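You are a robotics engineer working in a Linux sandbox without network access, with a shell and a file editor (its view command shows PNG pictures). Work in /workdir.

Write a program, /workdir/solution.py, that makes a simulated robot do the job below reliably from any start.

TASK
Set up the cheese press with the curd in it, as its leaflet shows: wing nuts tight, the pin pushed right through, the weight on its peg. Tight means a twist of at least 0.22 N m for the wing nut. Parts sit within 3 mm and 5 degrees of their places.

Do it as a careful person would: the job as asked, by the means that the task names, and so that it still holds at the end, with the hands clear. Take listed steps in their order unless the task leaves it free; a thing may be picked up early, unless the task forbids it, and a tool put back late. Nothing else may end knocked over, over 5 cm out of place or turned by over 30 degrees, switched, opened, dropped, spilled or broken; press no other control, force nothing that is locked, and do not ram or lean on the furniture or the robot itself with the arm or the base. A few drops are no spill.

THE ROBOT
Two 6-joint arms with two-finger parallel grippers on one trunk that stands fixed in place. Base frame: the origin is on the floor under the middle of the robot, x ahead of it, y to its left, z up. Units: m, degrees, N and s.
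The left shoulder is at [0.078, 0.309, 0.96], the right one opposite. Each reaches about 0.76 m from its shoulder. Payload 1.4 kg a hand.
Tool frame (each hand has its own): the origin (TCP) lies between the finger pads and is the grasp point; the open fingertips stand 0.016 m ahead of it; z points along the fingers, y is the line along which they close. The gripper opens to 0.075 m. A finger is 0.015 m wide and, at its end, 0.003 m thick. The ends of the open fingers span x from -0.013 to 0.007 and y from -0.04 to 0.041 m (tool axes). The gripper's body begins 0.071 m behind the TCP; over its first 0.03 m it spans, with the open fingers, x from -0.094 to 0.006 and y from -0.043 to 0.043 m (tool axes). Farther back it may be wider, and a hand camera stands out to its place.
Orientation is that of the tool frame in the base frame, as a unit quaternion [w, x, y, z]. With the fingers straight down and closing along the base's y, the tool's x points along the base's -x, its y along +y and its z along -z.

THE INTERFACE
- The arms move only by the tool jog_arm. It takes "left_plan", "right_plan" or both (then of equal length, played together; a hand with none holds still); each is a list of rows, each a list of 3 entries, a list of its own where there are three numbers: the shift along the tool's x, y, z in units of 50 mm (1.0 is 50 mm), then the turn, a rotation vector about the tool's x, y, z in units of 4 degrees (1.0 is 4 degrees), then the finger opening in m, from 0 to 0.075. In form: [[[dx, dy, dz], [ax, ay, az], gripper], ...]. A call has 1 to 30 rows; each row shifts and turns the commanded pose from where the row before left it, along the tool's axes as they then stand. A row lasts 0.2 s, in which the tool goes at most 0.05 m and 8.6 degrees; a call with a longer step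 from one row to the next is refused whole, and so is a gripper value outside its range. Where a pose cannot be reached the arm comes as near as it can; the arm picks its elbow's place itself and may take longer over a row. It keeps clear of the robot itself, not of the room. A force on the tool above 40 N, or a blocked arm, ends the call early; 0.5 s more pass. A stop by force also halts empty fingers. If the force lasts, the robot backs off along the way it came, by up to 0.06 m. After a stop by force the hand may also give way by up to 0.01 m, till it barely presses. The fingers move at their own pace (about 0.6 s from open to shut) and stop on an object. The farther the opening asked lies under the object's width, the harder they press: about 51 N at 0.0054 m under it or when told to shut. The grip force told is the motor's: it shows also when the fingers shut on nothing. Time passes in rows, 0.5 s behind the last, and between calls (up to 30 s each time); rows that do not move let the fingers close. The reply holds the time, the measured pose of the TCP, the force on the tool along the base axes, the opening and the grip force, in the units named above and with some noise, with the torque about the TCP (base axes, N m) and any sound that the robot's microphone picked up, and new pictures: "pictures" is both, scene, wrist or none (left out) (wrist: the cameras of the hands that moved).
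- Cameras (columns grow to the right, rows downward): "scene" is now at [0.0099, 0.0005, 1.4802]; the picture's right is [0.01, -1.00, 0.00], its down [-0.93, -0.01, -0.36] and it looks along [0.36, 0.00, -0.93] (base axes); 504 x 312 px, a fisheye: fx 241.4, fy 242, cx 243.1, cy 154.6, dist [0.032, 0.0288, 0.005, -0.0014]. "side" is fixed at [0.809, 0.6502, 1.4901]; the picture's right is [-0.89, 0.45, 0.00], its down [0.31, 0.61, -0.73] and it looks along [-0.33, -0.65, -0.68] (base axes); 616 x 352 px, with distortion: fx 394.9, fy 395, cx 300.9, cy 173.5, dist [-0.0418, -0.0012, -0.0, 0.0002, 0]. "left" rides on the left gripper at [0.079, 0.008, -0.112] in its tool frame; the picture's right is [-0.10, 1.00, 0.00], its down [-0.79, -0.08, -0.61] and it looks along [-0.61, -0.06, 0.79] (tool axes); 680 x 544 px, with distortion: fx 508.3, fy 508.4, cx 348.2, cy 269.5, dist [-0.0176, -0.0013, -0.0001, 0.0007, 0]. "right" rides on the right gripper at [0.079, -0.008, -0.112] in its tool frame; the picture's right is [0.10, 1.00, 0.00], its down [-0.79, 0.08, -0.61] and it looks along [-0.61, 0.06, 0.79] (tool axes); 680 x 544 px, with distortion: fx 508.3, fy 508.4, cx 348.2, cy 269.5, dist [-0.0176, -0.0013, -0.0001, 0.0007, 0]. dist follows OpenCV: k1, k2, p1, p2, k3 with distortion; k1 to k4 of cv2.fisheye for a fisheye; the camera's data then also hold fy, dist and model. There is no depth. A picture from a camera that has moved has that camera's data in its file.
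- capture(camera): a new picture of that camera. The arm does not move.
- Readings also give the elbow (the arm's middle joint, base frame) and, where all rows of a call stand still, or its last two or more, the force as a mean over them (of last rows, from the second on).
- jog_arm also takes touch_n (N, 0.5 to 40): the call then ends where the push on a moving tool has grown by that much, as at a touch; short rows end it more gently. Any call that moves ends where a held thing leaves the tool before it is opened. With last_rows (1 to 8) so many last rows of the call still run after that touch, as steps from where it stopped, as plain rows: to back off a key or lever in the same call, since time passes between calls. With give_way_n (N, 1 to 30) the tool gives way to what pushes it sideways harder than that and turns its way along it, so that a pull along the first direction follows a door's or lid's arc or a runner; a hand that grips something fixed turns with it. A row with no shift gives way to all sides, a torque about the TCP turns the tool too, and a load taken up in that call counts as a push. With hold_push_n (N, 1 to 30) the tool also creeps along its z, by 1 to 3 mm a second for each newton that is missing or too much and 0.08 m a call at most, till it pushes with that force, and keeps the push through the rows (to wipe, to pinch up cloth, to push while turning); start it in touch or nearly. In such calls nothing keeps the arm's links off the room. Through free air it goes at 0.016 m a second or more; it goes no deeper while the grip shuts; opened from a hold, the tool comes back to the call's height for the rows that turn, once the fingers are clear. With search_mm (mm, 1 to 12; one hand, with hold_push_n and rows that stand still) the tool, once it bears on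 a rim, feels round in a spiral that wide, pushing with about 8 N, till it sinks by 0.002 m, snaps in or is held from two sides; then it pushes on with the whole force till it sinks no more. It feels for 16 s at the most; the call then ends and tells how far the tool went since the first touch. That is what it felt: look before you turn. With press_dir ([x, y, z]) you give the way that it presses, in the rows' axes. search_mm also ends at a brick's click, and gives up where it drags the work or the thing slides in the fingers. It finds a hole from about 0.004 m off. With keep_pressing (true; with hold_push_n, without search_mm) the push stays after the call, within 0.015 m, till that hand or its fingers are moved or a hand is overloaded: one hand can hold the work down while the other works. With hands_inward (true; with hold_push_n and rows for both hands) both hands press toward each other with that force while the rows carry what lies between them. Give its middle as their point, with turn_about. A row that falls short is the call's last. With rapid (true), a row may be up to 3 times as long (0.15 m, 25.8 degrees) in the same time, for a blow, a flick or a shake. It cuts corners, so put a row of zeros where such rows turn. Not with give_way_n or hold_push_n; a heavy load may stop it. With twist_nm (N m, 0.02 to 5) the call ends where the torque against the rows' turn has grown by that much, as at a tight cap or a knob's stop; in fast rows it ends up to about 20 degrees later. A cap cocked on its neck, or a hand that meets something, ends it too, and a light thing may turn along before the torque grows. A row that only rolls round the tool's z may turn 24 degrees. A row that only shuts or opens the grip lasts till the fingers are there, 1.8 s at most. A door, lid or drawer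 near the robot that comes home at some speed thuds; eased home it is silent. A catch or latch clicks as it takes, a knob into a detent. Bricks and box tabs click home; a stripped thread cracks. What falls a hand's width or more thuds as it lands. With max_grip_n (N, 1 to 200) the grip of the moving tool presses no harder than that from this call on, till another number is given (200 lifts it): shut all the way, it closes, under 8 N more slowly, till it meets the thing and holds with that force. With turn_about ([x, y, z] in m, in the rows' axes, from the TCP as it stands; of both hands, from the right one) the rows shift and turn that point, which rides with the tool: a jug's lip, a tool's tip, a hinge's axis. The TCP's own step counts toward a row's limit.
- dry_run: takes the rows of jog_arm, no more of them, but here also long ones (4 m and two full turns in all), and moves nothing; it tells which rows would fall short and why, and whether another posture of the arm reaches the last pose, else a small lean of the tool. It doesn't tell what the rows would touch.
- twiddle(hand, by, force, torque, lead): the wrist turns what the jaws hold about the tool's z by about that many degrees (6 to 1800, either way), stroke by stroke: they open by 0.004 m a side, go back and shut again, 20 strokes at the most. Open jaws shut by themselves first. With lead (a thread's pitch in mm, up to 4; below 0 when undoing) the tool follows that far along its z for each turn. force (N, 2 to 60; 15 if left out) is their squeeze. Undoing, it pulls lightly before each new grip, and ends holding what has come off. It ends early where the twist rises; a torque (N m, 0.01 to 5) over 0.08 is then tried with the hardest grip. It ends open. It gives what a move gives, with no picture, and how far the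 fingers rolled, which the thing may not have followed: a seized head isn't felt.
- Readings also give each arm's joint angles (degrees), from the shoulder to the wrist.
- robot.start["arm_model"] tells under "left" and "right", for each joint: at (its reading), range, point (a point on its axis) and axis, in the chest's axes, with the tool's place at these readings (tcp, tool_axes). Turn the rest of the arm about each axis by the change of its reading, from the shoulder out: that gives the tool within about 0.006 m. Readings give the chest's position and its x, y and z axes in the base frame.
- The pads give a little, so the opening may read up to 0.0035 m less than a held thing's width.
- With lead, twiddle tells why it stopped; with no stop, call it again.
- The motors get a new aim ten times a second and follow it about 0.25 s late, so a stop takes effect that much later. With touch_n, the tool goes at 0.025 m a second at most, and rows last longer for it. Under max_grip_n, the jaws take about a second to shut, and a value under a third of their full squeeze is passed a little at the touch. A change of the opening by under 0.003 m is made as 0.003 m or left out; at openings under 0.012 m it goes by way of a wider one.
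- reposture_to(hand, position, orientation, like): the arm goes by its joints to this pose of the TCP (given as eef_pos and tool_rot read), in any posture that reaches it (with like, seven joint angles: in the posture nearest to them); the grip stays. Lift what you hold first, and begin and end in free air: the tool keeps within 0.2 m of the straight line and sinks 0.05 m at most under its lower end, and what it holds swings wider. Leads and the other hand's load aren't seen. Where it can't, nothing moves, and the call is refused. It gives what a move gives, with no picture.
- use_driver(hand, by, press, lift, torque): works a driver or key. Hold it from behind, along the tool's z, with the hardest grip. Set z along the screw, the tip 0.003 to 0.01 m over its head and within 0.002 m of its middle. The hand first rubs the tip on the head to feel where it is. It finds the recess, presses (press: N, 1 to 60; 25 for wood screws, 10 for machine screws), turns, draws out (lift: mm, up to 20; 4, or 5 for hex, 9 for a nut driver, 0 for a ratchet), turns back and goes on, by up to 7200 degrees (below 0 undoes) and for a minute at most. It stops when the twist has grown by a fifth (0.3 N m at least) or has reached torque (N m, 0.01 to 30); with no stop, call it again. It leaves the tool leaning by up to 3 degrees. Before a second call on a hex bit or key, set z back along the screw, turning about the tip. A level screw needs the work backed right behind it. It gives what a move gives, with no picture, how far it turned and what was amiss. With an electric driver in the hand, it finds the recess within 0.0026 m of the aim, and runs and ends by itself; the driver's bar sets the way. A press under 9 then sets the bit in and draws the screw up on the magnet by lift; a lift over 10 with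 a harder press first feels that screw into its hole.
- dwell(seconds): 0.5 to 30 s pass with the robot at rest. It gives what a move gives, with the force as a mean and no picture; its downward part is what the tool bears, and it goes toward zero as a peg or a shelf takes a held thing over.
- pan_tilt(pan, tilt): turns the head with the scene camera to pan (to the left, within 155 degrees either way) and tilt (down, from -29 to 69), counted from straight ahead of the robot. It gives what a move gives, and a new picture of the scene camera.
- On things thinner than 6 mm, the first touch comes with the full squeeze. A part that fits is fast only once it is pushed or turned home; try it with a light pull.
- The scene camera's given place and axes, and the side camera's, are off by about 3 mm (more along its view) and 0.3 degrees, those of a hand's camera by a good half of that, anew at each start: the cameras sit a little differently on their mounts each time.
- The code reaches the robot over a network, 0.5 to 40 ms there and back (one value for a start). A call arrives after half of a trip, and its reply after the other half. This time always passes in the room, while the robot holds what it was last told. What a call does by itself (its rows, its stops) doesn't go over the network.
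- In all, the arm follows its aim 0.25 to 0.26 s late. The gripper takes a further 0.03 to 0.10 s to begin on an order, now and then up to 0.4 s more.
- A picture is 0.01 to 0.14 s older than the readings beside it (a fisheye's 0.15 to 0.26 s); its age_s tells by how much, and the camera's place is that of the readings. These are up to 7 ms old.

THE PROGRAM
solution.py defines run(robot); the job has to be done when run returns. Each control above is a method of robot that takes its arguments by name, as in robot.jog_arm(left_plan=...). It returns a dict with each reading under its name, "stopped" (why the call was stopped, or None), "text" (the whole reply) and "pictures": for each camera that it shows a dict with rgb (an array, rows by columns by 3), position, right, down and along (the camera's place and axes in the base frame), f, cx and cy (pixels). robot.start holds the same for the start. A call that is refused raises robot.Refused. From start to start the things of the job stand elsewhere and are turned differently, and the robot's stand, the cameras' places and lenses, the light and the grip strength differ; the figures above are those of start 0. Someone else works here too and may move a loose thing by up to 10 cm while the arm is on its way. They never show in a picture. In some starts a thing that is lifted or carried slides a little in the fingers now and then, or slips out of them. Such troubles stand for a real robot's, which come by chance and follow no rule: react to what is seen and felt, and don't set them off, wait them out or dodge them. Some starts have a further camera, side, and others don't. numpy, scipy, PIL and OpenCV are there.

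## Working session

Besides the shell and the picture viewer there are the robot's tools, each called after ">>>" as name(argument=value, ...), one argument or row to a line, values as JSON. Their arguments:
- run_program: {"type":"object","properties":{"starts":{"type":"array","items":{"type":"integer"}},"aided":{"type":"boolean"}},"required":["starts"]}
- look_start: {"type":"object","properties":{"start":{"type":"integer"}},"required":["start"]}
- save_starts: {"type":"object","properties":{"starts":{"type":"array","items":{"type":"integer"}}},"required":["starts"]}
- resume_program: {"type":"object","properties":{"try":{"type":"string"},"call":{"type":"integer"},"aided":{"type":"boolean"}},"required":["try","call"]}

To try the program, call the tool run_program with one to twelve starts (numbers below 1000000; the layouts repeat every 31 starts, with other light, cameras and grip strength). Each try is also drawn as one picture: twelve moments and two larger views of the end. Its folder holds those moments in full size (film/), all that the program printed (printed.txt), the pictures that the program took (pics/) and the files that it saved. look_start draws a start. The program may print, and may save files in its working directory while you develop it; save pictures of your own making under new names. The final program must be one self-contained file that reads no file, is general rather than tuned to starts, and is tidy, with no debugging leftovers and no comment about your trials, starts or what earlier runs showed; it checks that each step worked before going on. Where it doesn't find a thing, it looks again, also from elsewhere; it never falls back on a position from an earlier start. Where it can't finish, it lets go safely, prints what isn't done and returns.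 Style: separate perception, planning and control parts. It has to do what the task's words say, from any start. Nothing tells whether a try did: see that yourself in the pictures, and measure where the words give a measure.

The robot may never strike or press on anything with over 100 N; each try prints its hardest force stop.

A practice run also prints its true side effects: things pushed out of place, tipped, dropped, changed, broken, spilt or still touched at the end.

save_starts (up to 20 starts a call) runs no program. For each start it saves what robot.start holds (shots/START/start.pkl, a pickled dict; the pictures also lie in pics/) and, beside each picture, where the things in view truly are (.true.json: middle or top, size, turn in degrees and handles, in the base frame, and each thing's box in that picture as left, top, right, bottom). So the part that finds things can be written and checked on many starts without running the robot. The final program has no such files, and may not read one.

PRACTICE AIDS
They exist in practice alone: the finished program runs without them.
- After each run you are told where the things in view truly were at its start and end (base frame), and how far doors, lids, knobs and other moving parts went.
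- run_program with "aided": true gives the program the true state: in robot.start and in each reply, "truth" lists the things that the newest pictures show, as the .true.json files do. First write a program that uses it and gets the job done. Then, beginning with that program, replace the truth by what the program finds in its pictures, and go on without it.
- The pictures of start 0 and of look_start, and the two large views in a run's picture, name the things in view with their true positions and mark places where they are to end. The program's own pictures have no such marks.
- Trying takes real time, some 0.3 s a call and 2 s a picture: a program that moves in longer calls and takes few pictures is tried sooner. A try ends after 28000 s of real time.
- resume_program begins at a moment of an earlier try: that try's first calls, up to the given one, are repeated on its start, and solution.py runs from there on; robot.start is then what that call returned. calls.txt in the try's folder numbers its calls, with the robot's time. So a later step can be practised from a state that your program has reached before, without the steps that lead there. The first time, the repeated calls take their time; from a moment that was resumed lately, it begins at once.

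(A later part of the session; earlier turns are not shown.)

```bash
cd /workdir; cat dev/harness.py dev/x_run.py dev/x_cache.py dev/dry.py dev/fake.py dev/x_pin2.py; cat tmp/two.sh; cat ck; cat dev/ed.py
```

```text
# ---------------- dev harness ----------------
import pickle, sys, types, os, time, glob, io
np.set_printoptions(suppress=True, precision=1, linewidth=200)
_G = globals()
class _P(pickle.Pickler):
    def persistent_id(self, o):
        if isinstance(o, type) and _G.get(o.__name__) is o and o.__module__ == __name__: return ('g', o.__name__)
        if o is pose_of: return ('g', 'pose_of')
        if isinstance(o, Shape) and o in SHAPES.values(): return ('s', next(k for k, v in SHAPES.items() if v is o))
        if isinstance(o, Pinch): return ('p', *next((k, v.index(o)) for k, v in PINCHES.items() if o in v))
        if o is _S.get('robot'): return ('r',)
        if isinstance(o, Sheet): return ('n',)
class _U(pickle.Unpickler):
    def persistent_load(self, p):
        return _G[p[1]] if p[0] == 'g' else SHAPES[p[1]] if p[0] == 's' else PINCHES[p[1]][p[2]] if p[0] == 'p' else _S.get('robot') if p[0] == 'r' else None
_S = {'n': 0, 'robot': object()}
def _vget(v):
    return dict(lens=v.lens, camera=v.camera, postures=v.postures, png=cv2.imencode('.png', v.rgb, [cv2.IMWRITE_PNG_COMPRESSION, 1])[1])
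def _vset(v, d):
    l = d['lens']; rgb = cv2.imdecode(d['png'], 1)
    View.__init__(v, dict(rgb=rgb, f=1, cx=0, cy=0), d['camera'], {}); v.lens, v.postures = l, d['postures']
View.__getstate__, View.__setstate__ = _vget, _vset
Table.__getstate__ = lambda t: {k: v for k, v in t.__dict__.items() if k not in ('sheet', 'blue')}
def dump(o, path):
    with open(path, 'wb') as f: _P(f).dump(o)
def undump(path):
    with open(path, 'rb') as f: return _U(f).load()
def now(): return _S['job'].rig.reading['t']
def say(*a): print(f'{now():.0f}', *a, flush=True)
def checkpoint(label, **extra):
    job = _S['job']; job.rig.note(job.rig.robot.dwell(seconds=0.5)); job.rig.reading = {k: v for k, v in job.rig.reading.items() if k != 'pictures'}
    dump((job, label, extra), f'ck_{now():.1f}_{label}.pkl'); say('== CK', label, 'call', job.rig.calls, 'cpu %.0f' % time.process_time())
class Tap:
    def __init__(s, robot): s._r = robot; s.start = robot.start; s.Refused = robot.Refused
    def __getattr__(s, name):
        def call(**k):
            r = getattr(s._r, name)(**k); rig = _S['job'].rig; rig.calls = getattr(rig, 'calls', 0) + 1
            notes = [l for l in r.get('text', '').split('\n') if (l.split(':')[0] not in r or isinstance(r[l.split(':')[0]], str)) and l.strip()]
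            if notes and name != 'capture': say('  NOTE', name, ' | '.join(notes)[:400])
            return r
        return call
def begin(robot):
    robot = _S['robot'] = Tap(robot); t = robot.start['t']
    if t < 0.01:
        _S['job'] = Job(robot); return _S['job'], None, {}
    start = os.getcwd().split('_start')[-1].split('_')[0]
    found = sorted((abs(float(os.path.basename(p).split('_')[1]) - t) > 0.2, -os.path.getmtime(p), p) for p in glob.glob(f'/workdir/runs/*_start{start}*/ck_*.pkl'))
    for bad, _, path in found:
        job, label, extra = undump(path)
        off = max(norm(np.array(job.rig.reading[h + '_eef_pos']) - robot.start[h + '_eef_pos']) for h in HANDS)
        if off < 0.002 or bad: break
    print('resume', path, t, 'off %.1f mm' % (off / MM)); assert not bad
    fresh = seats()
    for a, b in zip(fresh, job.seats): a.thing = b.thing
    for a in job.rig.arms.values():
        if not hasattr(a, 'friction'): a.friction, a.play = Friction(), np.zeros(6)
    for x in job.scene.things: x.shape = x.shape if x.parent in HANDS and x.kind == 'curd' else SHAPES[x.kind]
    job.seats = fresh; _S['job'] = job
    job.rig.calls = min((abs(float(c[1]) - t), int(c[0])) for c in map(str.split, open(os.path.dirname(path) + '/calls.txt')) if c[3] == 'dwell')[1]
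    return job, label, extra
_follow = Scene.follow
def _logged(self, views, free, seen=None, reaches=(8, 4, 3)):
    if 'job' not in _S: return _follow(self, views, free, seen, reaches)
    before = [t.middle(views[-1].postures) for t in free]
    _follow(self, views, free, seen, reaches)
    if free and _S.get('log', True) and not (seen and len(free) > 1 and reaches != (3, 3)):
        _S['n'] += 1; t = free[-1]; dump((self, views, free, seen, reaches), f'v{_S["n"]:03d}.pkl')
        _S['last'] = f'v{_S["n"]} {t.kind} fit ' + '/'.join('%.2f' % self.fit(t, [v]) for v in views)
        if not seen or len(free) == 1: say(' ', _S['last'], 'moved', (t.middle(views[-1].postures) - before[-1]) / MM)
Scene.follow = _logged
_catch = Scene.catch
def _caught(self, thing, views, seen=None):
    if 'job' not in _S: return _catch(self, thing, views, seen)
    before = thing.middle(views[-1].postures); log, _S['log'] = _S.get('log', True), False
    r = _catch(self, thing, views, seen); _S['log'] = log
    _S['n'] += 1; dump((self, views, [thing], seen, ()), f'v{_S["n"]:03d}.pkl')
    say(f'  v{_S["n"]} catch {thing.kind} {r:.2f} moved', (thing.middle(views[-1].postures) - before) / MM); return r
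Scene.catch = _caught
def trace(cls, name, show):
    f = getattr(cls, name)
    def g(self, *a, **k):
        r = f(self, *a, **k); s = show(self, r, *a, **k)
        if s: say(s)
        return r
    setattr(cls, name, g)
def _tools(h): return ' '.join(f'{k[0]}{(a.joints() / DEG).round().astype(int)}' for k, a in h.arms.items())
trace(Hands, 'measure', lambda s, r, d, *a, **k: f'  {_S["last"]} host {s.scene.fit(d.host, [])*0:.0f} lift {r[0]/MM:.1f}/{d.seat.depth/MM:.0f} aside {r[1]/MM:.1f} tilt {r[2]/DEG:.1f} inhand {d.thing.error.value[:3]/MM}{d.thing.error.value[3:]/DEG}'.replace(' host 0', ''))
trace(Rig, 'grip', lambda s, r, a, o, f=None: f'  grip {a.hand} gap {a.gap/MM:.1f} force {s.reading[a.hand + "_gripper_force"]}' if o == 0 else '')
trace(Mover, 'plan', lambda s, r, g: f'plan {s.kind} {r[0].hand} pinch {PINCHES[s.kind].index(r[0].pinch)} cost {r[0].cost:.1f} tilt {angle_between((s.thing.pose() @ r[0].take)[:3, 2], -Z)/DEG:.0f}' + (' -> stage' if r[1] else ''))
trace(Hands, 'inspect', lambda s, r, t, rad: f'inspect {t.kind} {r} at {t.middle()/MM} yaw {np.arctan2(t.pose()[1,0], t.pose()[0,0])/DEG:.1f} tilt {angle_between(t.pose()[:3,2], Z)/DEG:.1f}')
trace(Drag, 'grasp', lambda s, r, p, rod, way, after: r.hand and f'drag {r.hand} rod {rod/MM:.0f} way {way/MM} cost {r.cost:.1f} z {r.pinch.point[2]/MM:.0f} from {s.base.pose()[:2,3]/MM} {np.arctan2(s.base.pose()[1,0], s.base.pose()[0,0])/DEG:.1f} to {after[:2,3]/MM} {np.arctan2(after[1,0], after[0,0])/DEG:.1f}')
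trace(Hands, 'reach_for', lambda s, r, arm, t, take: f'  reach {r} miss {(inverse(t.pose() @ take.take) @ arm.tool())[:3, 3] / MM}')
trace(Rig, 'stroke', lambda s, r, arm, st, tool, short=0: f'    stroke {short/MM:.0f} miss {(carry(arm.tool(), st.focus) - carry(st.before(tool, short), st.focus))/MM}')
trace(Hands, 'screw', lambda s, r, nut, take, a: f'screw {r} angle {a/DEG:.0f} gap {nut.local()[2,3]/MM - BRIDGE_TOP:.2f}')
trace(Rig, 'twist', lambda s, r, arm: f'    twist {r} lag {(arm.aim - arm.posture.read)[5]/DEG:.1f}')
trace(Rig, 'scrub', lambda s, r, *a: '    scrub')
trace(Scene, 'review', lambda s, r, v: 'review ' + ', '.join(f'{t.kind} {(t.middle()/MM).round().astype(int)} {s.fit(t, v):.2f}' for t in s.loose() if t.kind != 'board'))
trace(Hands, 'watch', lambda s, r, *a, **k: '' if r else '  NO VIEWPOINT')
UNTIL = 7
def run(robot):
    job, label, extra = begin(robot)
    try:
        if label is None:
            job.survey(); checkpoint('survey')
            say([k for k in COUNTS if len(job.scene.all(k)) < COUNTS[k]], 'missing')
        if label in (None, 'survey'):
            job.bring_base(); checkpoint('base')
        for i, seat in enumerate(job.seats[:UNTIL]):
            if not seat.thing:
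                job.install(seat); checkpoint(f'{i}{seat.kind}')
    except Trouble as e:
        say('TROUBLE', e, job.rig.reading.get('text', '')[:150])
def run(robot):
    job, label, extra = begin(robot)
    dump((job, 'survey', {}), f'/workdir/tmp/j/survey_start{robot.n}/ck.pkl')
    job.bring_base(); job.hands.park(); job.rig.reading = {k: v for k, v in job.rig.reading.items() if k != 'pictures'}
    dump((job, 'base', {}), f'/workdir/tmp/j/base_start{robot.n}/ck.pkl')
    b = job.scene.all('base')[0].pose(); print(b[:2, 3] / MM, rotation_vector(b)[2] / DEG // 1, 'near', job.scene.table.near // MM, norm(rod_tops(b)[:, None, :2] - [(.06, .3), (.06, -.3)]).min(axis=1) // MM, end=' ')
"""dry run without perception: dry.py [-v] START|ckpath ...  (runs /workdir/solution.py's run on the kinematic fake)"""
import sys, os, runpy, pickle, traceback; sys.path[:0] = ['/workdir/dev', '/workdir/tmp']
import numpy as np, fake
def dry(arg, verbose):
    G = {'__name__': 'sol'}; exec(compile(open('/workdir/solution.py').read(), 'solution.py', 'exec'), G); S = G['_S']
    s = int(arg.split('_start')[1].split('/')[0]) if '/' in arg else int(arg)
    robot = fake.Fake(s % 31); DEG = G['DEG']
    class V:
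        def __init__(v, cam, post): v.camera, v.postures = cam, post
        def pose(v): return v.camera.pose(v.postures)
    G['Rig'].look = lambda r, h: V(r.arms[h].limb.camera, r.postures())
    G['Scene'].follow = lambda *a, **k: None; G['Scene'].review = lambda *a: None; G['Scene'].catch = G['Scene'].fit = lambda *a: 1; G['Scene'].locate = lambda *a: True; S['last'] = ''
    G['Rig'].scrub = lambda *a: None
    G['checkpoint'] = lambda label, **k: G['say']('== CK', label) if verbose else None
    if not verbose:
        G['say'] = lambda *a: print(*[str(x)[:110] for x in a]) if any(w in str(a) for w in ('TROUBLE', 'NO VIEW', 'stage', 'not done', 'again')) else None
    reach = G['Hands'].reach_for
    def reach_for(h, arm, t, take): robot.width = take.pinch.width - 0.001; return reach(h, arm, t, take)
    G['Hands'].reach_for = reach_for
    def begin(_):
        S['robot'] = robot
        if '/' in arg:
            job, label, extra = G['undump'](arg); fresh = G['seats']()
            for a, b in zip(fresh, job.seats): a.thing = b.thing
            job.seats = fresh
            for h, a in job.rig.arms.items():
                if not hasattr(a, 'friction'): a.friction, a.play = G['Friction'](), np.zeros(6)
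                robot.T[h], robot.q[h] = a.command_pose.copy(), a.posture.read.copy()
            robot.r.update(job.rig.reading)
        else:
            import sv
            _, sc, _ = sv.found(s); job, label, extra = G['Job'](robot), 'survey', {}
            job.scene.table.__dict__.update(near=sc.table.near, left=sc.table.left, right=sc.table.right, leaflets=sc.table.leaflets)
            S['job'] = job; job.scene.unseen_height = 0.16; job.hands.park(); job.scene.unseen_height = 0
            job.scene.things = [G['Thing'](t.kind, t.pose(), G['FREE']) for t in sc.things]
        S['job'] = job
        return job, label, extra
    G['begin'] = begin; t0 = os.times()[0]
    try: G['run'](robot)
    except Exception: print(traceback.format_exc()[-900:])
    print(f'--- {s}: t {robot.r["t"]:.0f} cpu {os.times()[0]-t0:.0f} done {sum(bool(x.thing) for x in S["job"].seats)}', flush=True)
if __name__ == '__main__':
    os.chdir('/workdir/tmp')
    for a in sys.argv[1:]:
        if a != '-v': dry(a, '-v' in sys.argv)
"""kinematic stand-in for the robot: catches bugs before a real run"""
import pickle,sys,numpy as np
sys.path.insert(0,'/workdir/dev'); import lib as L
from scipy.spatial.transform import Rotation
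class Fake:
    class Refused(Exception): pass
    width=0.01
    def __init__(s,n):
        s.n=n
        s.start=pickle.load(open(f'/workdir/shots/{n}/start.pkl','rb')); s.r={k:v for k,v in s.start.items() if k!='pictures'}; s.r['text']=''; s.r['stopped']=None
        s.c={h:L.Chain(s.start,h) for h in L.HANDS}; s.T={h:L.read_tool(s.start,h) for h in L.HANDS}; s.q={h:s.c[h].solve(s.T[h]) for h in L.HANDS}
    def jog_arm(s,left_plan=None,right_plan=None,**k):
        for h,rows in(('left',left_plan),('right',right_plan)):
            if not rows: continue
            assert len(rows)<=30
            for d,w,g in rows:
                assert np.linalg.norm(d)<=1.0 and np.linalg.norm(w)*4<=(8.6 if np.hypot(w[0],w[1])>1e-9 else 24) and 0<=g<=0.075
                s.T[h]=s.T[h]@L.pose_of(L.rotation(np.array(w)*4*L.DEG),np.array(d)*0.05); c=s.c[h].solve(s.T[h]); assert np.isfinite(c).all()
                p=np.array([0.45,1.4,1.2,1.1,0.8,0.95])*L.DEG; s.q[h]=np.clip(s.q[h],c-p,c+p); s.r['t']+=0.2
            T=s.c[h].tool(s.q[h]); x,y,z,w=Rotation.from_matrix(T[:3,:3]).as_quat()
            s.r.update({h+'_eef_pos':T[:3,3],h+'_tool_rot':[w,x,y,z],h+'_joint angles':np.insert(s.q[h]/L.DEG,2,0),h+'_finger_gap':max(g,s.width if g==0 else 0),h+'_mean force':[0,0,0]})
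        s.r['t']+=0.5; s.r['stopped']='twist' if 'twist_nm' in k and np.random.rand()<0.3 else None
        for h in L.HANDS: s.r[h+'_wrist_torque']=[0,0,0.6]
        if s.r['stopped']: h='left' if left_plan else 'right'; s.T[h]=s.c[h].tool(s.q[h])
        s.r.setdefault("x",0); return dict(s.r)
    def capture(s,camera): return dict(pictures=s.start['pictures'])
    def pan_tilt(s,**k): s.r.setdefault("x",0); return dict(s.r)
    dwell=twiddle=pan_tilt
    def reposture_to(s,hand,**k): s.T[hand]=s.c[hand].tool(s.q[hand]); s.r["stopped"]=None; return dict(s.r)
def run(robot):
    job, label, extra = begin(robot); H = job.hands; rig = job.rig; sc = job.scene
    d, arm = extra['d'], H.arms[extra['hand']]; helper = H.arms[other_than(arm.hand)]; pin = d.thing
    lever, base, bridge = (sc.all(k)[0] for k in ('lever', 'base', 'bridge'))
    global say; loud = say; say = lambda *a: None
    def state(tag):
        lift = H.measure(d)[0]
        P = inverse(bridge.pose()) @ pin.pose(rig.postures())
        loud(tag, _S['last'][:4], 'tip', carry(P, d.seat.foci[0]) / MM - [-35, -15.5, 50.4], 'lean', P[[0, 2], 2] / DEG, 'base', rotation_vector(base.pose()) / DEG, 'y %.1f' % (arm.tool()[1, 3] / MM)); return lift
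    for a in (arm, helper):
        rig.rest(a); a.friction = Friction()
    for t in sc.press():
        if t.kind not in ('base', 'lever', 'nut'):
            P = t.local(); P = turn(align(P[:3, 2], Z * np.sign(P[2, 2])), P[:3, 3]) @ P
            if t is bridge: P[2, 3] = 0.12
            t.assume(P, spread_of([0.6, 0.6, 0.3], [0.1, 0.1, 0.3]), t.parent)
    base.assume(base.pose(), spread_of([8, 8, 1], [1.5, 1.5, 3]), None, (0, 0, 0))
    rig.settle(arm, d.tool(0.044)); state('free'); state('free')
    pin.assume(pin.local(), spread_of(0.3, 0.2), arm.hand, pin.pivot)
    tip = carry(pin.local(), d.seat.foci[0]); rng = np.random.default_rng(1)
    rig.grip(arm, 0, 8)
    flat = base.pose(); rock = flat @ turn(np.array([-1.6, -0.3, 0]) * DEG); tool = d.tool(0.034); way = d.way()
    def guess(P): base.assume(P, spread_of([8, 8, 1], [1.5, 1.5, 3]), None, (0, 0, 0))
    stroke = Stroke(arm.chain, tool, -way, tip[None], 0.012)
    for _ in range(2): rig.stroke(arm, stroke, tool, 0.008)
    def off(): return carry(inverse(bridge.pose()) @ pin.pose(rig.postures()), d.seat.foci[0]) - np.array([-35, -15.5, 50.4]) * MM
    T = tool
    for trial in range(10):
        rig.send({arm: arm.stroke_rows(*arm.reaching(np.array([stroke.before(T, 0.012), stroke.before(T, -0.005)])))}); guess(rock); lift = state(f'{trial} peck')
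        if off()[1] > MM and norm(off()[::2]) < 0.8 * MM: break
        T = shift(-0.6 * spin(bridge.pose(), off() * [1, 0, 1])) @ T
        rig.advance(arm, way * 0.016)
    trim = np.zeros(3)
    rig.grip(arm, 0, 15)
    def twist_rows(push, low=0):
        angles = 20 * DEG * np.interp(np.arange(1, 25), [0, 3, 9, 15, 21, 24], [0, 1, -1, 1, -1, 0]); P = d.pose(lift)
        lean = turn(np.cross(Z, d.way()) * low * DEG, carry(P, -Z * 0.032))
        path = arm.reaching(lean @ turn(d.way() * angles[:, None], P[:3, 3]) @ d.tool(lift))
        return arm.glide_rows(path, [arm.exerting(q, -d.way() * push, P[:3, 3]) for q in path])
    def lev():
        L = inverse(bridge.pose()) @ lever.pose(rig.postures())
        loud('      hole', carry(L, np.array([-103, 0, 11]) * MM) / MM - [-35, 0, 50.4], 'peg', carry(L, np.array([97, 0, 11]) * MM) / MM - [165, 0, 50.4])
    try:
        for low in (0, 0, 0, 3, 5, 7):
            rig.send({arm: twist_rows(2.5, low)}); lift = state(f'low {low}'); lev()
            if lift < 0.025: break
        if lift > 0.025:
            rig.send({arm: twist_rows(0)})
            rest = shift(X * lever.local()[0, 3] - X * 0.068 + Y * lever.local()[1, 3]) @ turn(Y * 2.75 * DEG, np.array([9, 0, 39]) * MM) @ job.seats[10].pose
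            lever.assume(rest, spread_of([2, 1, 0.1], [0.3, 0.03, 1]), bridge, np.array([-103, 0, 11]) * MM)
            pinch = PINCHES['lever'][6]
            sp = H.space(helper, close=sc.press(), later=arm.chain.solve(np.array([d.tool(0)])))
            c = pick_costs(sp, lever.pose()[None], pinch.takes, pinch.opening)[:, 0]; i = np.argmin(c); loud('take', i, c[i])
            take = Take(c[i], helper.hand, pinch, pinch.takes[i], pinch.holds[i])
            H.reach_for(helper, lever, take); lev()
            tool = helper.tool(); rig.grip(helper, 0, 10); take.attach(lever, tool, helper.gap); lever.error.spread = spread_of(0.6, 0.2)
            sc.follow([rig.look(helper.hand)], [lever]); lev()
            def level(x): return bridge.pose() @ job.seats[10].pose @ shift(X * np.array(x)[..., None] - Z * MM) @ turn(-Y * 1.2 * DEG, lever.pivot) @ inverse(lever.local())
            for k in range(4):
                rig.settle(helper, level(0)); lev(); rows = twist_rows(2.5); n = min(len(rows), 29) - 1
                sweep = helper.hum_rows(helper.centres(level(np.sin(np.linspace(0, 2 * np.pi, n)) * k * MM)), np.minimum(0.9, 0.45 + 0.11 * np.arange(n)[::-1]))
                rig.send({arm: rows, helper: sweep}); lift = state(f'both {k}'); lev()
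                if lift < 0.025: break
            lever.assume(job.seats[10].pose, spread_of(1, 1), bridge); H.let_go(helper)
        for k in range(12):
            last = lift; rig.send({arm: twist_rows(2.5)}); lift = state('on')
            if lift > last - 0.2 * MM and (k > 3 or lift > 0.025): break
        checkpoint('pin2', d=d, hand=arm.hand)
    except Trouble as e:
        loud('TROUBLE', e, job.rig.reading.get('text', '')[:150])
#!/bin/bash
# two.sh SCRIPT [PATTERN]: run over all cached layouts on 2 CPUs
export OMP_NUM_THREADS=1 OPENBLAS_NUM_THREADS=1; cd /workdir
f() { for s in "$@"; do echo "${P//@/$s}"; done; }; P=${2:-@}
L=(${LAY:-$(ls tmp/j | grep survey | sed 's/.*start//' | sort -n)}); n=$(( (${#L[@]} + 1) / 2 ))
python $1 $(f ${L[@]:0:$n}) > tmp/o1.txt 2>&1 & python $1 $(f ${L[@]:$n}) > tmp/o2.txt 2>&1; wait; cat tmp/o1.txt tmp/o2.txt
#!/usr/bin/env python3
import sys, glob, os
for d in sorted(glob.glob(f'/workdir/runs/{sys.argv[1]}*')):
    calls = [l.split() for l in open(d + '/calls.txt')]
    out = []
    for p in sorted(glob.glob(d + '/ck_*.pkl'), key=lambda p: float(os.path.basename(p).split('_')[1])):
        _, t, label = os.path.basename(p)[:-4].split('_')
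        out.append(f"{label}:{min((abs(float(c[1]) - float(t)), int(c[0])) for c in calls if c[3] == 'dwell')[1]}")
    print(os.path.basename(d), *out)
def sub(path, old, new, count=1):
    path = '/workdir/' + (path if '/' in path else 'src/' + path)
    import glob
    path, = glob.glob(path + '*') if not path.endswith('.py') else [path]
    s = open(path).read()
    assert old in s, (path, old)
    open(path, 'w').write(s.replace(old, new, count))
def cut(path, first, last, new):
    """replace from the start of `first` up to (not including) `last`"""
    import glob
    path = '/workdir/' + (path if '/' in path else 'src/' + path)
    path, = glob.glob(path + '*') if not path.endswith('.py') else [path]
    s = open(path).read(); i = s.index(first); j = s.index(last, i) if last else len(s)
    open(path, 'w').write(s[:i] + new + s[j:])
```

```bash
cd /workdir; cat src/10_parts.py src/26_scene.py src/20_frames.py
```

```text
# ---- The parts. Sizes in millimetres; z is up as a part sits in the press. ----

TABLE_TOP = 0.74
DECK = 28
PRESS_AXIS = -36
ROD_SPAN = 88
RODS = (PRESS_AXIS - ROD_SPAN, PRESS_AXIS + ROD_SPAN)
ROD_TOP = 155
FEET = grid(both(130), both(48), [0])
STUDS = grid(both(38.9), both(38.9)) + (PRESS_AXIS, 0)
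PIVOT = (-35, 50.4)
LEVER_HOLE = (-103, 11)
LEVER_PEG = 97
BRIDGE_TOP = DECK + 92 + 16
THREAD = 7
PITCH = 1.25


def wing(side):
    outline = ((7, 2.8), (10.4, 2.8), (18.2, 13.3), (16.7, 17.8), (11.4, 17.1), (7, 10))
    return Hull([(side * x, y, z) for x, z in outline for y in both(1.7)], "brass", soft=1)


SHAPES = {
    "board": Shape([box(both(160), both(130), (0, 10), "green", soft=2)], step=10),
    "holder": Shape([box(both(14), both(14), (0, 16), "pale")], [Tube(15, 0, 16)], step=3),
    "base": Shape([box(both(150), both(65), (4, DECK), "pale", soft=2)]
                  + [Tube(8, DECK, ROD_TOP, at=(x, 0, 0), soft=1) for x in RODS]
                  + [Ball(8.2, (x, y, DECK + 2.8)) for x, y in STUDS], step=5,
                  marks=[((x, y, DECK + 4), "red") for x, y in STUDS] + [((x, 0, ROD_TOP - 5), "grey") for x in RODS]),
    "dish": Shape([Tube(100, 0, 18, "grey", bore=95), Tube(95, 0, 4, "grey"), Tube(73, 4, 8, "grey", bore=69)],
                  step=6),
    "mould": Shape([Tube(67, 0, 52, "grey", bore=59.8), Tube(60, 0, 3, "grey")], step=5),
    "curd": Shape([Tube(54, 0, 40, "grey", soft=3)]),
    "follower": Shape([Tube(58, 0, 12, "red", soft=0.8), Tube(28, 12, 26, "red", soft=0.8)]),
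    "pillar": Shape([Tube(25.7, 0, 92, "red", bore=9.2)], step=3),
    "bridge": Shape([box(both(104), both(19), (0, 16), "pale")]
                    + [box((PIVOT[0] - 11, PIVOT[0] + 11), (7.6 * s, 15.5 * s), (16, 61), "pale") for s in (1, -1)],
                    [Tube(d, 0, 16, at=(x, 0, 0)) for x, d in ((-ROD_SPAN, 9), (0, 14.8), (ROD_SPAN, 9))]
                    + [Tube(6.4, *ends, at=(PIVOT[0], 0, PIVOT[1]), axis=Y) for ends in ((-15.5, -7.6), (7.6, 15.5))]),
    "nut": Shape([Tube(16.9, 0, 11, "brass", bore=8.4), wing(1), wing(-1)], step=2),
    "plunger": Shape([Tube(13.8, 0, 45, "grey"), Tube(22, 45, 54.8, "grey"), Tube(16, 54.8, 58, "grey")], step=2.5,
                     shiny=True),
    "lever": Shape([box(both(115), both(7), (0, 22), "red"), Tube(8, 22, 38, at=(LEVER_PEG, 0, 0))],
                   [Tube(6.4, -7, 7, at=(LEVER_HOLE[0], 0, LEVER_HOLE[1]), axis=Y)],
                   marks=[((LEVER_PEG, 0, 37), "grey")]),
    "pin": Shape([Hull([(9.3 * np.cos(a), 9.3 * np.sin(a), z) for a in np.arange(6) * 60 * DEG for z in (0, 18)],
                       "brass", 0.6), Tube(6, -37, 0, "brass", soft=1)], step=2.5),
    "weight": Shape([Tube(44, 0, 28, "dark", bore=9.2, soft=0.8)], step=3),
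}

LEAFLET = Hull([(x, y, z) for x, z in ((-3, 0), (80, 280), (220, 0)) for y in both(230)])

COUNTS = {"base": 1, "dish": 1, "mould": 1, "curd": 1, "lever": 1, "bridge": 1, "follower": 1, "pillar": 2,
          "weight": 1, "pin": 1, "nut": 2, "holder": 1, "plunger": 1}
FLAT = ("board", "base", "holder")
ROUND = ("dish", "mould", "curd", "follower", "pillar", "plunger", "weight")
EITHER_END = ("curd", "pillar", "weight")

# The ways in which a part can lie, the usual one first: its own direction that then points down.
RESTS = {"dish": [-Z, Z], "mould": [-Z, X, Z], "curd": [-Z, X], "follower": [-Z, Z, X + Z], "pillar": [-Z, X],
         "bridge": [-Z, Y, -Y], "nut": [-Z, Y, Y - Z, Z], "plunger": [-Z, X - 0.08 * Z, Z], "lever": [-Z, Y, -Y],
         "pin": [Y, Z], "weight": [-Z, X], "board": [-Z], "base": [-Z], "holder": [-Z]}


def squashed_curd(width):
    """The curd's shape between fingers that close along its y."""
    rim = Tube(54, 0, 40).spokes(27, 6) * [27.5, np.clip(width / 2 / MM, 20, 27), 0]
    return Shape([Hull(np.vstack([rim + Z * 2, rim + Z * 40]), "grey", 3)])


def symmetries(kind):
    """The turns that leave a part looking the same."""
    count = 24 if kind in ROUND else {"pin": 6, "holder": 4, "nut": 2, "board": 2}.get(kind, 1)
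    turns = turn(Z * np.linspace(0, 2 * np.pi, count, endpoint=False)[:, None])
    return np.vstack([turns, turns @ turn(X * np.pi, SHAPES[kind].middle)]) if kind in EITHER_END else turns


def resting(kind, down):
    """The part's pose with that direction down, its middle over the origin and its foot at height nought."""
    shape = SHAPES[kind]
    pose = turn(align(down, -Z) if down[2] < 1 or down[0] else X * np.pi) @ shift(-shape.middle)
    return shift(-Z * carry(pose, shape.corners)[:, 2].min()) @ pose


# ---- The hand, in its tool frame. ----

WIDE_OPEN = 0.075
FINGERTIP = 0.016


def finger(side):
    """A finger whose pad lies in the plane y = 0."""
    cuts = ((16, -3, 0, 2.5), (-14, -31, 0.5, 6.5), (-58, -80, 2.5, 24.6))
    rings = [grid((back, 7.5), (side * inner, side * outer), [z]) for z, back, inner, outer in cuts]
    return Shape([Hull(np.vstack(pair)) for pair in zip(rings, rings[1:])], step=5)


FINGERS = {side: finger(side) for side in (1, -1)}
PALM = Shape([box((-95, 7), both(43), (-86, -58)), Tube(58, -185, -86, at=(-44, 0, 0)),
              box((-15, 70), both(12), (-116, -104)), box((61, 97), both(26), (-128, -91))], step=8)
HAND_BALLS = MM * np.array([(0, 0, 0, 22), (-20, 0, -35, 42), *grid((-72, -18), both(20), [-72], [36]),
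                            (-44, 0, -115, 38), (-44, 0, -160, 38), (30, 0, -110, 22), (79, 0, -110, 36)])


def hand_bodies(tool, gap):
    return [(PALM, tool)] + [(FINGERS[side], tool @ shift(Y * side * gap / 2)) for side in FINGERS]


def tool_axes(yaw, pitch, lean=0):
    """Fingers down, then leaned to the left, swung ahead by pitch and turned about the vertical."""
    yaw, pitch, lean = (np.asarray(angle, float)[..., None] for angle in (yaw, pitch, lean))
    return rotation(yaw * Z) @ rotation(-pitch * Y) @ rotation(lean * X) @ np.diag([-1.0, 1, -1])



class Scene:
    """What is known of the table and of the things on it."""

    def __init__(self, limbs):
        self.limbs, self.things, self.wood = limbs, [], {}
        self.rng, self.table = np.random.default_rng(0), Table()
        self.unseen_height = 0

    def all(self, kind):
        return [thing for thing in self.things if thing.kind == kind]

    def held(self, hand):
        return next((thing for thing in self.things if thing.parent == hand), None)

    def loose(self):
        """The things that lie about: not in a hand and not in the press."""
        return [thing for thing in self.things if thing.parent is None and thing.kind != "base"]

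    def press(self):
        return [thing for thing in self.things if isinstance(thing.parent, Thing) or thing.kind == "base"]

    def ground(self, places):
        """The height of the table, or of the board or the base on it."""
        heights = np.full(len(places), TABLE_TOP)
        for thing in self.all("board") + self.all("base"):
            slab = thing.shape.solids[0]
            under = slab.distance(carry(inverse(thing.pose()), np.c_[places, heights * 0 + TABLE_TOP + MM])) < 0
            heights[under] = TABLE_TOP + slab.corners[:, 2].max()
        return heights

    def room_distance(self, points, nearer=1):
        """How far the points are from the wall, the leaflets and, so many times over, the table."""
        top = nearer * (points[..., 2] - TABLE_TOP - self.unseen_height)
        top = np.maximum(top, self.table.near - 0.01 - points[..., 0])
        gaps = np.minimum(top, points[..., 1] - self.table.right)
        for pose in self.table.leaflets:
            gaps = np.minimum(gaps, LEAFLET.distance(carry(inverse(pose), points)))
        return gaps

    def cells(self, step):
        """Places on the table in front of the leaflets."""
        table = self.table
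        places = grid(np.arange(table.near - 0.01, 0.82, step), np.arange(table.right + 0.005, table.left, step))
        behind = [carry(inverse(pose), np.c_[places, np.zeros(len(places))]) for pose in table.leaflets]
        return places[np.all([(p[:, 0] < -0.005) | (np.abs(p[:, 1]) > 0.23) for p in behind], axis=0)]

    def sheets(self, views, whole=False, without=None):
        """What the views show of the table top, or all that they show."""
        for camera in {view.camera.parent for view in views} - set(self.wood):
            self.wood[camera] = wood_tint([view for view in views if view.camera.parent == camera])
        floor = None if whole else np.pad(self.cells(0.005), ((0, 0), (0, 1)), constant_values=TABLE_TOP)
        sheets = [Sheet(view, self.wood[view.camera.parent], floor) for view in views]
        for sheet, thing in itertools.product(sheets, self.things):
            if thing.kind != "board" and thing is not without:
                sheet.explain(thing)
        return sheets

    def learn_table(self, view):
        """From the head's picture: the table and its two boards."""
        sheet, = self.sheets([view], whole=True)
        self.table.learn(sheet, self.rng)
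        self.things = []
        search = Search(self, [sheet], self.cells(Search.CELL))
        for _ in range(2):
            board, fit = search.find("board")
            if fit < 0.3:
                raise Trouble("the boards are not to be seen")
            self.things.append(board)
            sheet.explain(board)

    def learn_things(self, head_view, views):
        """From the hands' pictures: how the arms truly stand, and where the parts are."""
        for limb in self.limbs.values():
            own = self.sheets([view for view in views if view.camera is limb.camera], whole=True)
            calibrate(limb, own, self.things, self.rng)
            self.tie([sheet.view for sheet in own], [], (12, 8))
        self.tie(views + [head_view], self.things, (6, 4))
        for kinds, shown in ((["base"], views + [head_view]), (list(COUNTS), views)):
            self.search(self.sheets(shown), kinds, self.cells(Search.CELL))
            self.tie(views + [head_view], self.things, (5, 3))

    def review(self, views):
        """Forgets the loose parts that the views do not bear out, and looks for all that is missing."""
        self.follow(views, [], reaches=(8, 5))
        self.tie(views, self.loose() + self.all("base"), (6, 4, 3))
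        self.things = [thing for thing in self.things
                       if thing not in self.loose() or thing.kind == "board" or self.fit(thing, views) > 0.3]
        self.search(self.sheets(views), list(COUNTS), self.cells(Search.CELL))
        for thing in self.loose():
            thing.recentre()

    def search(self, sheets, kinds, cells):
        """Adds what is still missing of these kinds, as far as it shows."""
        search = Search(self, sheets, cells)
        for least in (0.5, 0.3):
            for kind in kinds:
                while len(self.all(kind)) < COUNTS[kind]:
                    thing, fit = search.find(kind)
                    if fit < least:
                        break
                    self.things.append(thing)
                    for sheet in sheets:
                        sheet.explain(thing)

    def tie(self, views, free, reaches):
        """Fits the arms' errors, and the places of the free things, to many views at once."""
        hands = {view.camera.parent for view in views} & set(HANDS)
        errors = [error for hand in sorted(hands) for error in self.limbs[hand].errors()]
        errors += [view.postures[view.camera.parent].error if view.camera.parent else view.camera.error
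                   for view in views]
        adjust(views, self.things, errors + [thing.error for thing in free], self.things, reaches)

    def follow(self, views, free, seen=None, reaches=(8, 4, 3)):
        """Fits the free things, and the arms as they stood, to pictures from close by."""
        postures = [view.postures[frame.parent] for view in views for frame in (view.camera, *free)
                    if frame.parent in HANDS]
        adjust(views, seen or self.things, [frame.error for frame in dict.fromkeys(postures + free)], self.things,
               reaches)

    def catch(self, thing, views, seen=None):
        """Fits a thing that may be too far off its guess for its edges alone; tells how well it fits."""
        def score(steps, _):
            poses = thing.stepped(steps)
            return sum(sheet.scores(thing.shape, camera @ poses)[0] for sheet, camera in zip(sheets, cameras))

        def fit_from(guess):
            thing.assume(guess, spread, thing.parent, thing.pivot)
            self.follow(views, [thing], seen, (8, 4, 3))
            return self.fit(thing, views)

        first, spread = thing.local(), thing.error.spread
        found = [(fit_from(first) + 0.03, first)]
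        if found[0][0] < 0.6:
            sheets = self.sheets(views, True, thing)
            cameras = [inverse(view.pose()) @ thing.pose(view.postures) @ inverse(thing.local()) for view in views]
            for width in (1, 1.7, 2.5):
                thing.guess = first
                guess = thing.stepped(climb(score, width * spread, self.rng, 6, 160))
                found.append((fit_from(guess), guess))
        return fit_from(max(found, key=lambda entry: entry[0])[1])

    def fit(self, thing, views):
        """The share of the thing's edges that the views bear out."""
        return support(matches_of(views, [thing], self.things, 3))

    def locate(self, thing, views, radius):
        """Looks for a thing within a radius of where it was; False if it is not there."""
        self.things.remove(thing)
        self.follow(views, [])
        cells = self.cells(Search.CELL)
        search = Search(self, self.sheets(views), cells[norm(cells - thing.middle()[:2]) < radius])
        found, fit = max(search.best_of(thing.kind, [thing.pose()]), search.find(thing.kind), key=lambda f: f[1])
        self.things.append(thing)
        if fit > 0.4:
            thing.assume(found.pose(), found.error.spread / 2)
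            self.follow(views, [thing], reaches=(4, 3))
            thing.assume(thing.pose(), LEVEL if thing.kind in FLAT else LOCATED)
        return fit > 0.4

# ======================================================================================
# Perception
# ======================================================================================

def spread_of(shift_mm, turn_deg):
    return np.r_[np.broadcast_to(shift_mm, 3) * MM, np.broadcast_to(turn_deg, 3) * DEG]


class Error:
    """Small unknown corrections, and how large they are expected to be."""

    def __init__(self, spread):
        self.spread, self.value = np.array(spread, float), np.zeros(len(spread))


class Frame:
    """A pose in a parent's axes, known up to an error about a pivot.

    The parent is None (the room), another Frame, a Posture, or the name of the hand that holds it.
    """

    def __init__(self, guess, spread, parent=None, pivot=(0, 0, 0)):
        self.assume(guess, spread, parent, pivot)

    def assume(self, guess, spread, parent=None, pivot=(0, 0, 0)):
        self.guess, self.error, self.parent, self.pivot = guess, Error(spread), parent, np.array(pivot, float)

    def recentre(self):
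        """Takes the present pose as the guess for further fits."""
        self.assume(self.local(), self.error.spread, self.parent, self.pivot)

    def local(self):
        return self.stepped(self.error.value)

    def stepped(self, steps):
        return shift(steps[..., :3]) @ turn(steps[..., 3:], carry(self.guess, self.pivot)) @ self.guess

    def carrier(self, postures):
        return postures[self.parent] if self.parent in HANDS else self.parent

    def pose(self, postures=None):
        parent = self.carrier(postures)
        return parent.pose(postures) @ self.local() if parent else self.local()

    def levers(self, postures):
        """For each error on the way to the room, the twist that it gives this frame."""
        parent = self.carrier(postures)
        axes = parent.pose(postures)[:3, :3] if parent else np.eye(3)
        pivot = carry(self.pose(postures), self.pivot)
        own = np.block([[axes, np.cross(pivot, axes.T).T], [np.zeros((3, 3)), axes]])
        return [(self.error, own)] + (parent.levers(postures) if parent else [])


class Thing(Frame):
    def __init__(self, kind, guess, spread, parent=None):
        self.kind, self.shape = kind, SHAPES[kind]
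        super().__init__(guess, spread, parent, self.shape.middle)

    def assume(self, guess, spread, parent=None, pivot=None):
        self.shape = self.shape if parent in HANDS else SHAPES[self.kind]
        super().assume(guess, spread, parent, self.shape.middle if pivot is None else pivot)

    def middle(self, postures=None):
        return carry(self.pose(postures), self.shape.middle)


class Limb:
    """How an arm's true joint angles, its stand and its camera's mount differ from what is read.

    The readings are about right for the fingertips at a usual working place, so a joint's offset
    turns the hand there without shifting it.
    """

    PLAY = np.array([0.15, 0.05, 0, 0.03, 0.1, 0.1]) * DEG
    SAG = np.array([0, 0.13, 0, 0.16, 0.16, 0]) * DEG
    SLACK = np.array([0, 0, 0, 0.12, 0.2, 0]) * DEG

    def __init__(self, start, hand):
        self.hand, self.side = hand, 1 if hand == "left" else -1
        self.reckoned, self.chain = Chain(start, hand), Chain(start, hand, self.stand)
        usual = np.array([0.4, 0.3 * self.side, 0.9])
        screws = self.reckoned.screws(self.reckoned.solve(pose_of(tool_axes(0, 0), usual)))
        self.drift = screws[:3] + np.cross(screws[3:].T, usual).T
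        self.offsets = Error(np.array([0.6, 0.8, 1.5, 3, 2, 2]) * DEG)
        lean = turn(np.array([0.16 * self.side, -0.63, 0]) * DEG, self.reckoned.foot)
        self.footing = Frame(lean, spread_of(3, [0.4, 0.4, 0.01]), pivot=usual)
        mount = inverse(read_tool(start, hand)) @ read_camera(start["pictures"][hand])
        self.camera = Frame(mount, spread_of(1.7, 0.17), hand)

    def errors(self):
        return [self.offsets, self.footing.error, self.camera.error]

    def stand(self):
        return shift(-self.drift @ self.offsets.value) @ self.footing.local()

    def bend(self, joints, heading):
        """True minus read angles: fixed offsets, gear play behind the last motion, and sag."""
        centre = carry(self.chain.tool(joints), [-0.04, 0, -0.14])
        load = self.chain.screws(joints).T @ np.r_[-12 * Z, np.cross(centre, -12 * Z)]
        return self.offsets.value - self.PLAY * heading + self.SAG * load + self.SLACK * np.tanh(load / 0.08)


class Posture:
    """An arm as it stood at one reading."""

    def __init__(self, limb, joints, heading, gap):
        self.limb, self.read, self.gap = limb, joints, gap
        self.strain = limb.bend(joints, heading) - limb.offsets.value
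        self.error = Error(np.array([0.1, 0.06, 0.06, 0.17, 0.17, 0.17]) * DEG)
        self.known = None, None

    def joints(self):
        return self.read + self.strain + self.limb.offsets.value + self.error.value

    def pose(self, postures=None):
        state = np.r_[self.joints(), self.limb.footing.error.value]
        if not np.array_equal(state, self.known[0]):
            self.known = state, self.limb.chain.tool(self.joints())
        return self.known[1]

    def levers(self, postures):
        screws = self.limb.chain.screws(self.joints())
        unshifted = screws - np.vstack([self.limb.drift, np.zeros((3, 6))])
        return [(self.error, screws), (self.limb.offsets, unshifted)] + self.limb.footing.levers(postures)

    def bodies(self):
        return hand_bodies(self.pose(), self.gap)


def read_tool(reading, hand):
    w, x, y, z = reading[hand + "_tool_rot"]
    return pose_of(Rotation.from_quat([x, y, z, w]).as_matrix(), reading[hand + "_eef_pos"])


def read_camera(picture):
    axes = np.array([picture["right"], picture["down"], picture["along"]]).T
    return pose_of(Rotation.from_matrix(axes).as_matrix(), picture["position"])
```

```bash
cd /workdir; export OMP_NUM_THREADS=1 OPENBLAS_NUM_THREADS=1; ./build.sh dev/harness.py dev/x_cache.py; (python dev/dry.py -v 6 2>&1 | grep -v stroke | tail -22 | cut -c1-200) & (python dev/dry.py -v 8 2>&1 | grep -v stroke > tmp/o8.txt); wait; tail -22 tmp/o8.txt | cut -c1-200
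```

```text
  File "/workdir/dev/dry.py", line 39, in dry
    try: G['run'](robot)
         ~~~~~~~~^^^^^^^
  File "solution.py", line 2673, in run
    job.bring_base(); job.hands.park(); job.rig.reading = {k: v for k, v in job.rig.reading.items() if k != 'pictures'}
    ~~~~~~~~~~~~~~^^
  File "solution.py", line 2536, in bring_base
    self.hands.inspect(base, 0.06)
    ~~~~~~~~~~~~~~~~~~^^^^^^^^^^^^
  File "solution.py", line 2653, in g
    r = f(self, *a, **k); s = show(self, r, *a, **k)
  File "solution.py", line 2283, in inspect
    self.park(self.arms[other_than(arm.hand)])
    ~~~~~~~~~^^^^^^^^^^^^^^^^^^^^^^^^^^^^^^^^^
  File "solution.py", line 2248, in park
    self.move(arm, self.PARK)
    ~~~~~~~~~^^^^^^^^^^^^^^^^
  File "solution.py", line 2237, in move
    raise Trouble(f"the {arm.hand} arm finds no free way")
sol.Trouble: the right arm finds no free way

--- 6: t 111 cpu 15 done 0
48   NO VIEWPOINT
48   NO VIEWPOINT
48   NO VIEWPOINT
48 inspect base False at [414.31  26.41 819.58] yaw -117.1 tilt 0.0
Traceback (most recent call last):
  File "/workdir/dev/dry.py", line 39, in dry
    try: G['run'](robot)
         ~~~~~~~~^^^^^^^
  File "solution.py", line 2673, in run
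    job.bring_base(); job.hands.park(); job.rig.reading = {k: v for k, v in job.rig.reading.items() if k != 'pictures'}
    ~~~~~~~~~~~~~~^^
  File "solution.py", line 2527, in bring_base
    self.hands.park()
    ~~~~~~~~~~~~~~~^^
  File "solution.py", line 2248, in park
    self.move(arm, self.PARK)
    ~~~~~~~~~^^^^^^^^^^^^^^^^
  File "solution.py", line 2237, in move
    raise Trouble(f"the {arm.hand} arm finds no free way")
sol.Trouble: the left arm finds no free way

--- 8: t 48 cpu 26 done 0
```

```bash
cd /workdir; export OMP_NUM_THREADS=1 OPENBLAS_NUM_THREADS=1; cat > dev/x_t.py <<'E'
def run(robot):
    job, label, extra = begin(robot)
    try: job.bring_base(); job.hands.park()
    except Trouble as e:
        print(e); H = job.hands; base = job.scene.all('base')[0]
        for a in H.arms.values():
            pr = hand_probes(max(a.gap, a.opening)); sp = H.space(a, close=H.nearby(a, pr))
            T = a.tool()
            print(a.hand, a.joints() / DEG, a.gap, a.opening, [t.kind for t in H.nearby(a, pr)], 'room', sp.room(a.joints()[None], pr) / MM, 'dist', sp.distance(carry(T, pr)).min() / MM, 'rod', sp.rod_room(T[None]) / MM, 'arm', sp.arm_room(a.joints()[None]) / MM, 'tool in base', (inverse(base.pose()) @ T)[:3, 2:].T * [[1], [1000]], 'park', sp.room(H.PARK[None], pr) / MM)
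E
./build.sh dev/harness.py dev/x_t.py; (python dev/dry.py -v 6 2>&1 | grep -v stroke | tail -12 | cut -c1-260) & (python dev/dry.py -v 8 2>&1 | grep -v stroke > tmp/o8.txt); wait; tail -12 tmp/o8.txt | cut -c1-260
```

```text
73   reach True miss [-0.02 -0.07 -0.02]
74   grip left gap 7.0 force 0.0
88 inspect base True at [461.29  58.22 819.6 ] yaw 53.0 tilt 0.0
93 drag right rod -124 way [ 97.08 -70.53  -0.  ] cost 7.3 z 60 from [461.29  58.21] 53.0 to [508.45  11.19] 78.7
102   reach True miss [-0.01  0.   -0.09]
104   grip right gap 7.0 force 0.1
the right arm finds no free way
left [-22.     4.08  97.97  74.97  90.    -0.03] 0.075 0.075 [] room [40.] dist 40.0 rod [345.04] arm [289.48] tool in base [[  0.03  -0.05  -1.  ]
 [337.59 280.04 251.52]] park [40.]
right [ 40.31  50.48  77.39  53.33 122.86 -85.95] 0.023 0.023 ['base'] room [17.89] dist 17.889179013918792 rod [57.11] arm [169.96] tool in base [[  -0.35   -0.42   -0.83]
 [-121.65    0.56   99.42]] park [40.]
--- 6: t 111 cpu 15 done 0
40   reach True miss [ 0.03  0.04 -0.03]
41   grip left gap 7.0 force 0.1
48   NO VIEWPOINT
48   NO VIEWPOINT
48   NO VIEWPOINT
48 inspect base False at [414.31  26.41 819.58] yaw -117.1 tilt 0.0
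the left arm finds no free way
left [ 40.28  43.96  91.76  50.7  118.57 -90.38] 0.023 0.075 [] room [12.5] dist 12.496805197846266 rod [16.31] arm [154.36] tool in base [[  -0.49    0.02   -0.87]
 [-107.7   -27.21   82.33]] park [40.]
right [-21.98   4.09  97.66  75.29  89.99   0.07] 0.075 0.075 [] room [40.] dist 40.0 rod [336.19] arm [149.41] tool in base [[ -0.01   0.06  -1.  ]
 [429.    90.75 252.91]] park [40.]
--- 8: t 48 cpu 27 done 0
```

```bash
cd /workdir; sed -n '/def spare/,$p' src/15_chain.py; grep -n "^LEVEL\|^FREE\|^LOCATED" src/*.py; sed -n '/def best_of/,/^class\|^def /p' src/24_search.py | head -70
```

```text
    def spare(self, joints):
        """The least angle left to a joint's end; the elbow stays bent."""
        room = np.minimum(joints - self.limits[:, 0], self.limits[:, 1] - joints).min(axis=-1)
        return np.nan_to_num(np.minimum(room, joints[..., 2] - 24 * DEG), nan=-np.pi)

src/24_search.py:85:FREE, LEVEL = spread_of(4, 8), spread_of([5, 5, 0.05], [0.02, 0.02, 5])
src/24_search.py:86:LOCATED = spread_of([3, 3, 1.2], [1.5, 1.5, 4])
src/52_moves.py:60:LEVELLING_PINCHES = peg_pinches(0) + [Pinch((x, 0, 13), Y, 14, 7, 1.5) for x in (55, 78)]
    def best_of(self, kind, poses):
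        found = [(None, 0)]
        for pose in poses:
            if kind not in FLAT:
                found.append(self.fitted(kind, pose, FREE))
            thing, fit = self.fitted(kind, pose if kind in FLAT else self.laid_flat(kind, pose), LEVEL)
            found.append((thing, fit + 0.02))
        return max(found, key=lambda entry: entry[1])

    def find(self, kind):
        """The best fitting thing of a kind, and how well it fits."""
        guesses = sorted(self.guesses(kind), key=lambda pose: -self.rough_fit(kind, pose))[:10]
        poses = sorted((self.polish(kind, pose, 3) for pose in guesses), key=lambda pose: -self.rough_fit(kind, pose))
        best = self.best_of(kind, [self.polish(kind, pose, 5) for pose in poses[:4]])
        if best[0]:
            axes = {"nut": [X, -X], "base": [Z], "bridge": [Z], "lever": [X, Y, Z]}.get(kind, [X])
            axes = [] if kind in EITHER_END + ("board", "holder") else axes
            middle = SHAPES[kind].solids[0].corners.mean(axis=0)
            others = [best[0].pose() @ turn(axis * (90 if kind == "nut" else 180) * DEG, middle) for axis in axes]
            best = max(best, self.best_of(kind, others), key=lambda entry: entry[1])
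        return best


def unlike(kind, first, second):
```

```bash
cd /workdir; sed -n '/def screws/,/def solve/p;/def balls/,/def spare/p' src/15_chain.py | head -60
```

```text
    def screws(self, joints):
        """Columns of the tool's twist (shift at the origin, turn) for each joint."""
        links = self.links(joints)
        axes, points = (links[:, :3, :3] @ self.axes[..., None])[..., 0], carry(links, self.points[:, None])[:, 0]
        return np.hstack([np.cross(points, axes), axes]).T

    def solve(self, poses):
    def balls(self, joints):
        """Centres and radii of balls that cover the forearm and the wrist."""
        elbow, pitch = self.points[2:4]
        wrist = carry(self.rest_pose, self.wrist_in_tool)
        cover = [(2, elbow + (pitch - elbow) * t, 0.045) for t in np.linspace(0, 1, 6)]
        cover += [(3, wrist + self.axes[4] * 0.06, 0.045), (3, (wrist + pitch) / 2 + self.axes[4] * 0.04, 0.04)]
        links = self.links(joints)
        centres = [carry(links[..., link, :, :], centre) for link, centre, _ in cover]
        return np.stack(centres, axis=-2), np.array([radius for _, _, radius in cover])

    def knots(self, joints):
        """The same with balls that cover the hand and its camera."""
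        centres, radii = self.balls(joints)
        on_hand = carry(self.tool(joints), HAND_BALLS[:, :3])
        return np.concatenate([centres, on_hand], axis=-2), np.r_[radii, HAND_BALLS[:, 3]]

    def apart(self, joints, other, other_joints):
        """The gap to another arm, by posture of this arm and of that one."""
        (own, radii), (others, other_radii) = self.knots(joints), other.knots(other_joints)
        gaps = cdist(own.reshape(-1, 3), others.reshape(-1, 3)).reshape(own.shape[:2] + others.shape[:2])
        return np.min(gaps - radii[:, None, None] - other_radii, axis=(1, 3))

    def spare(self, joints):
```

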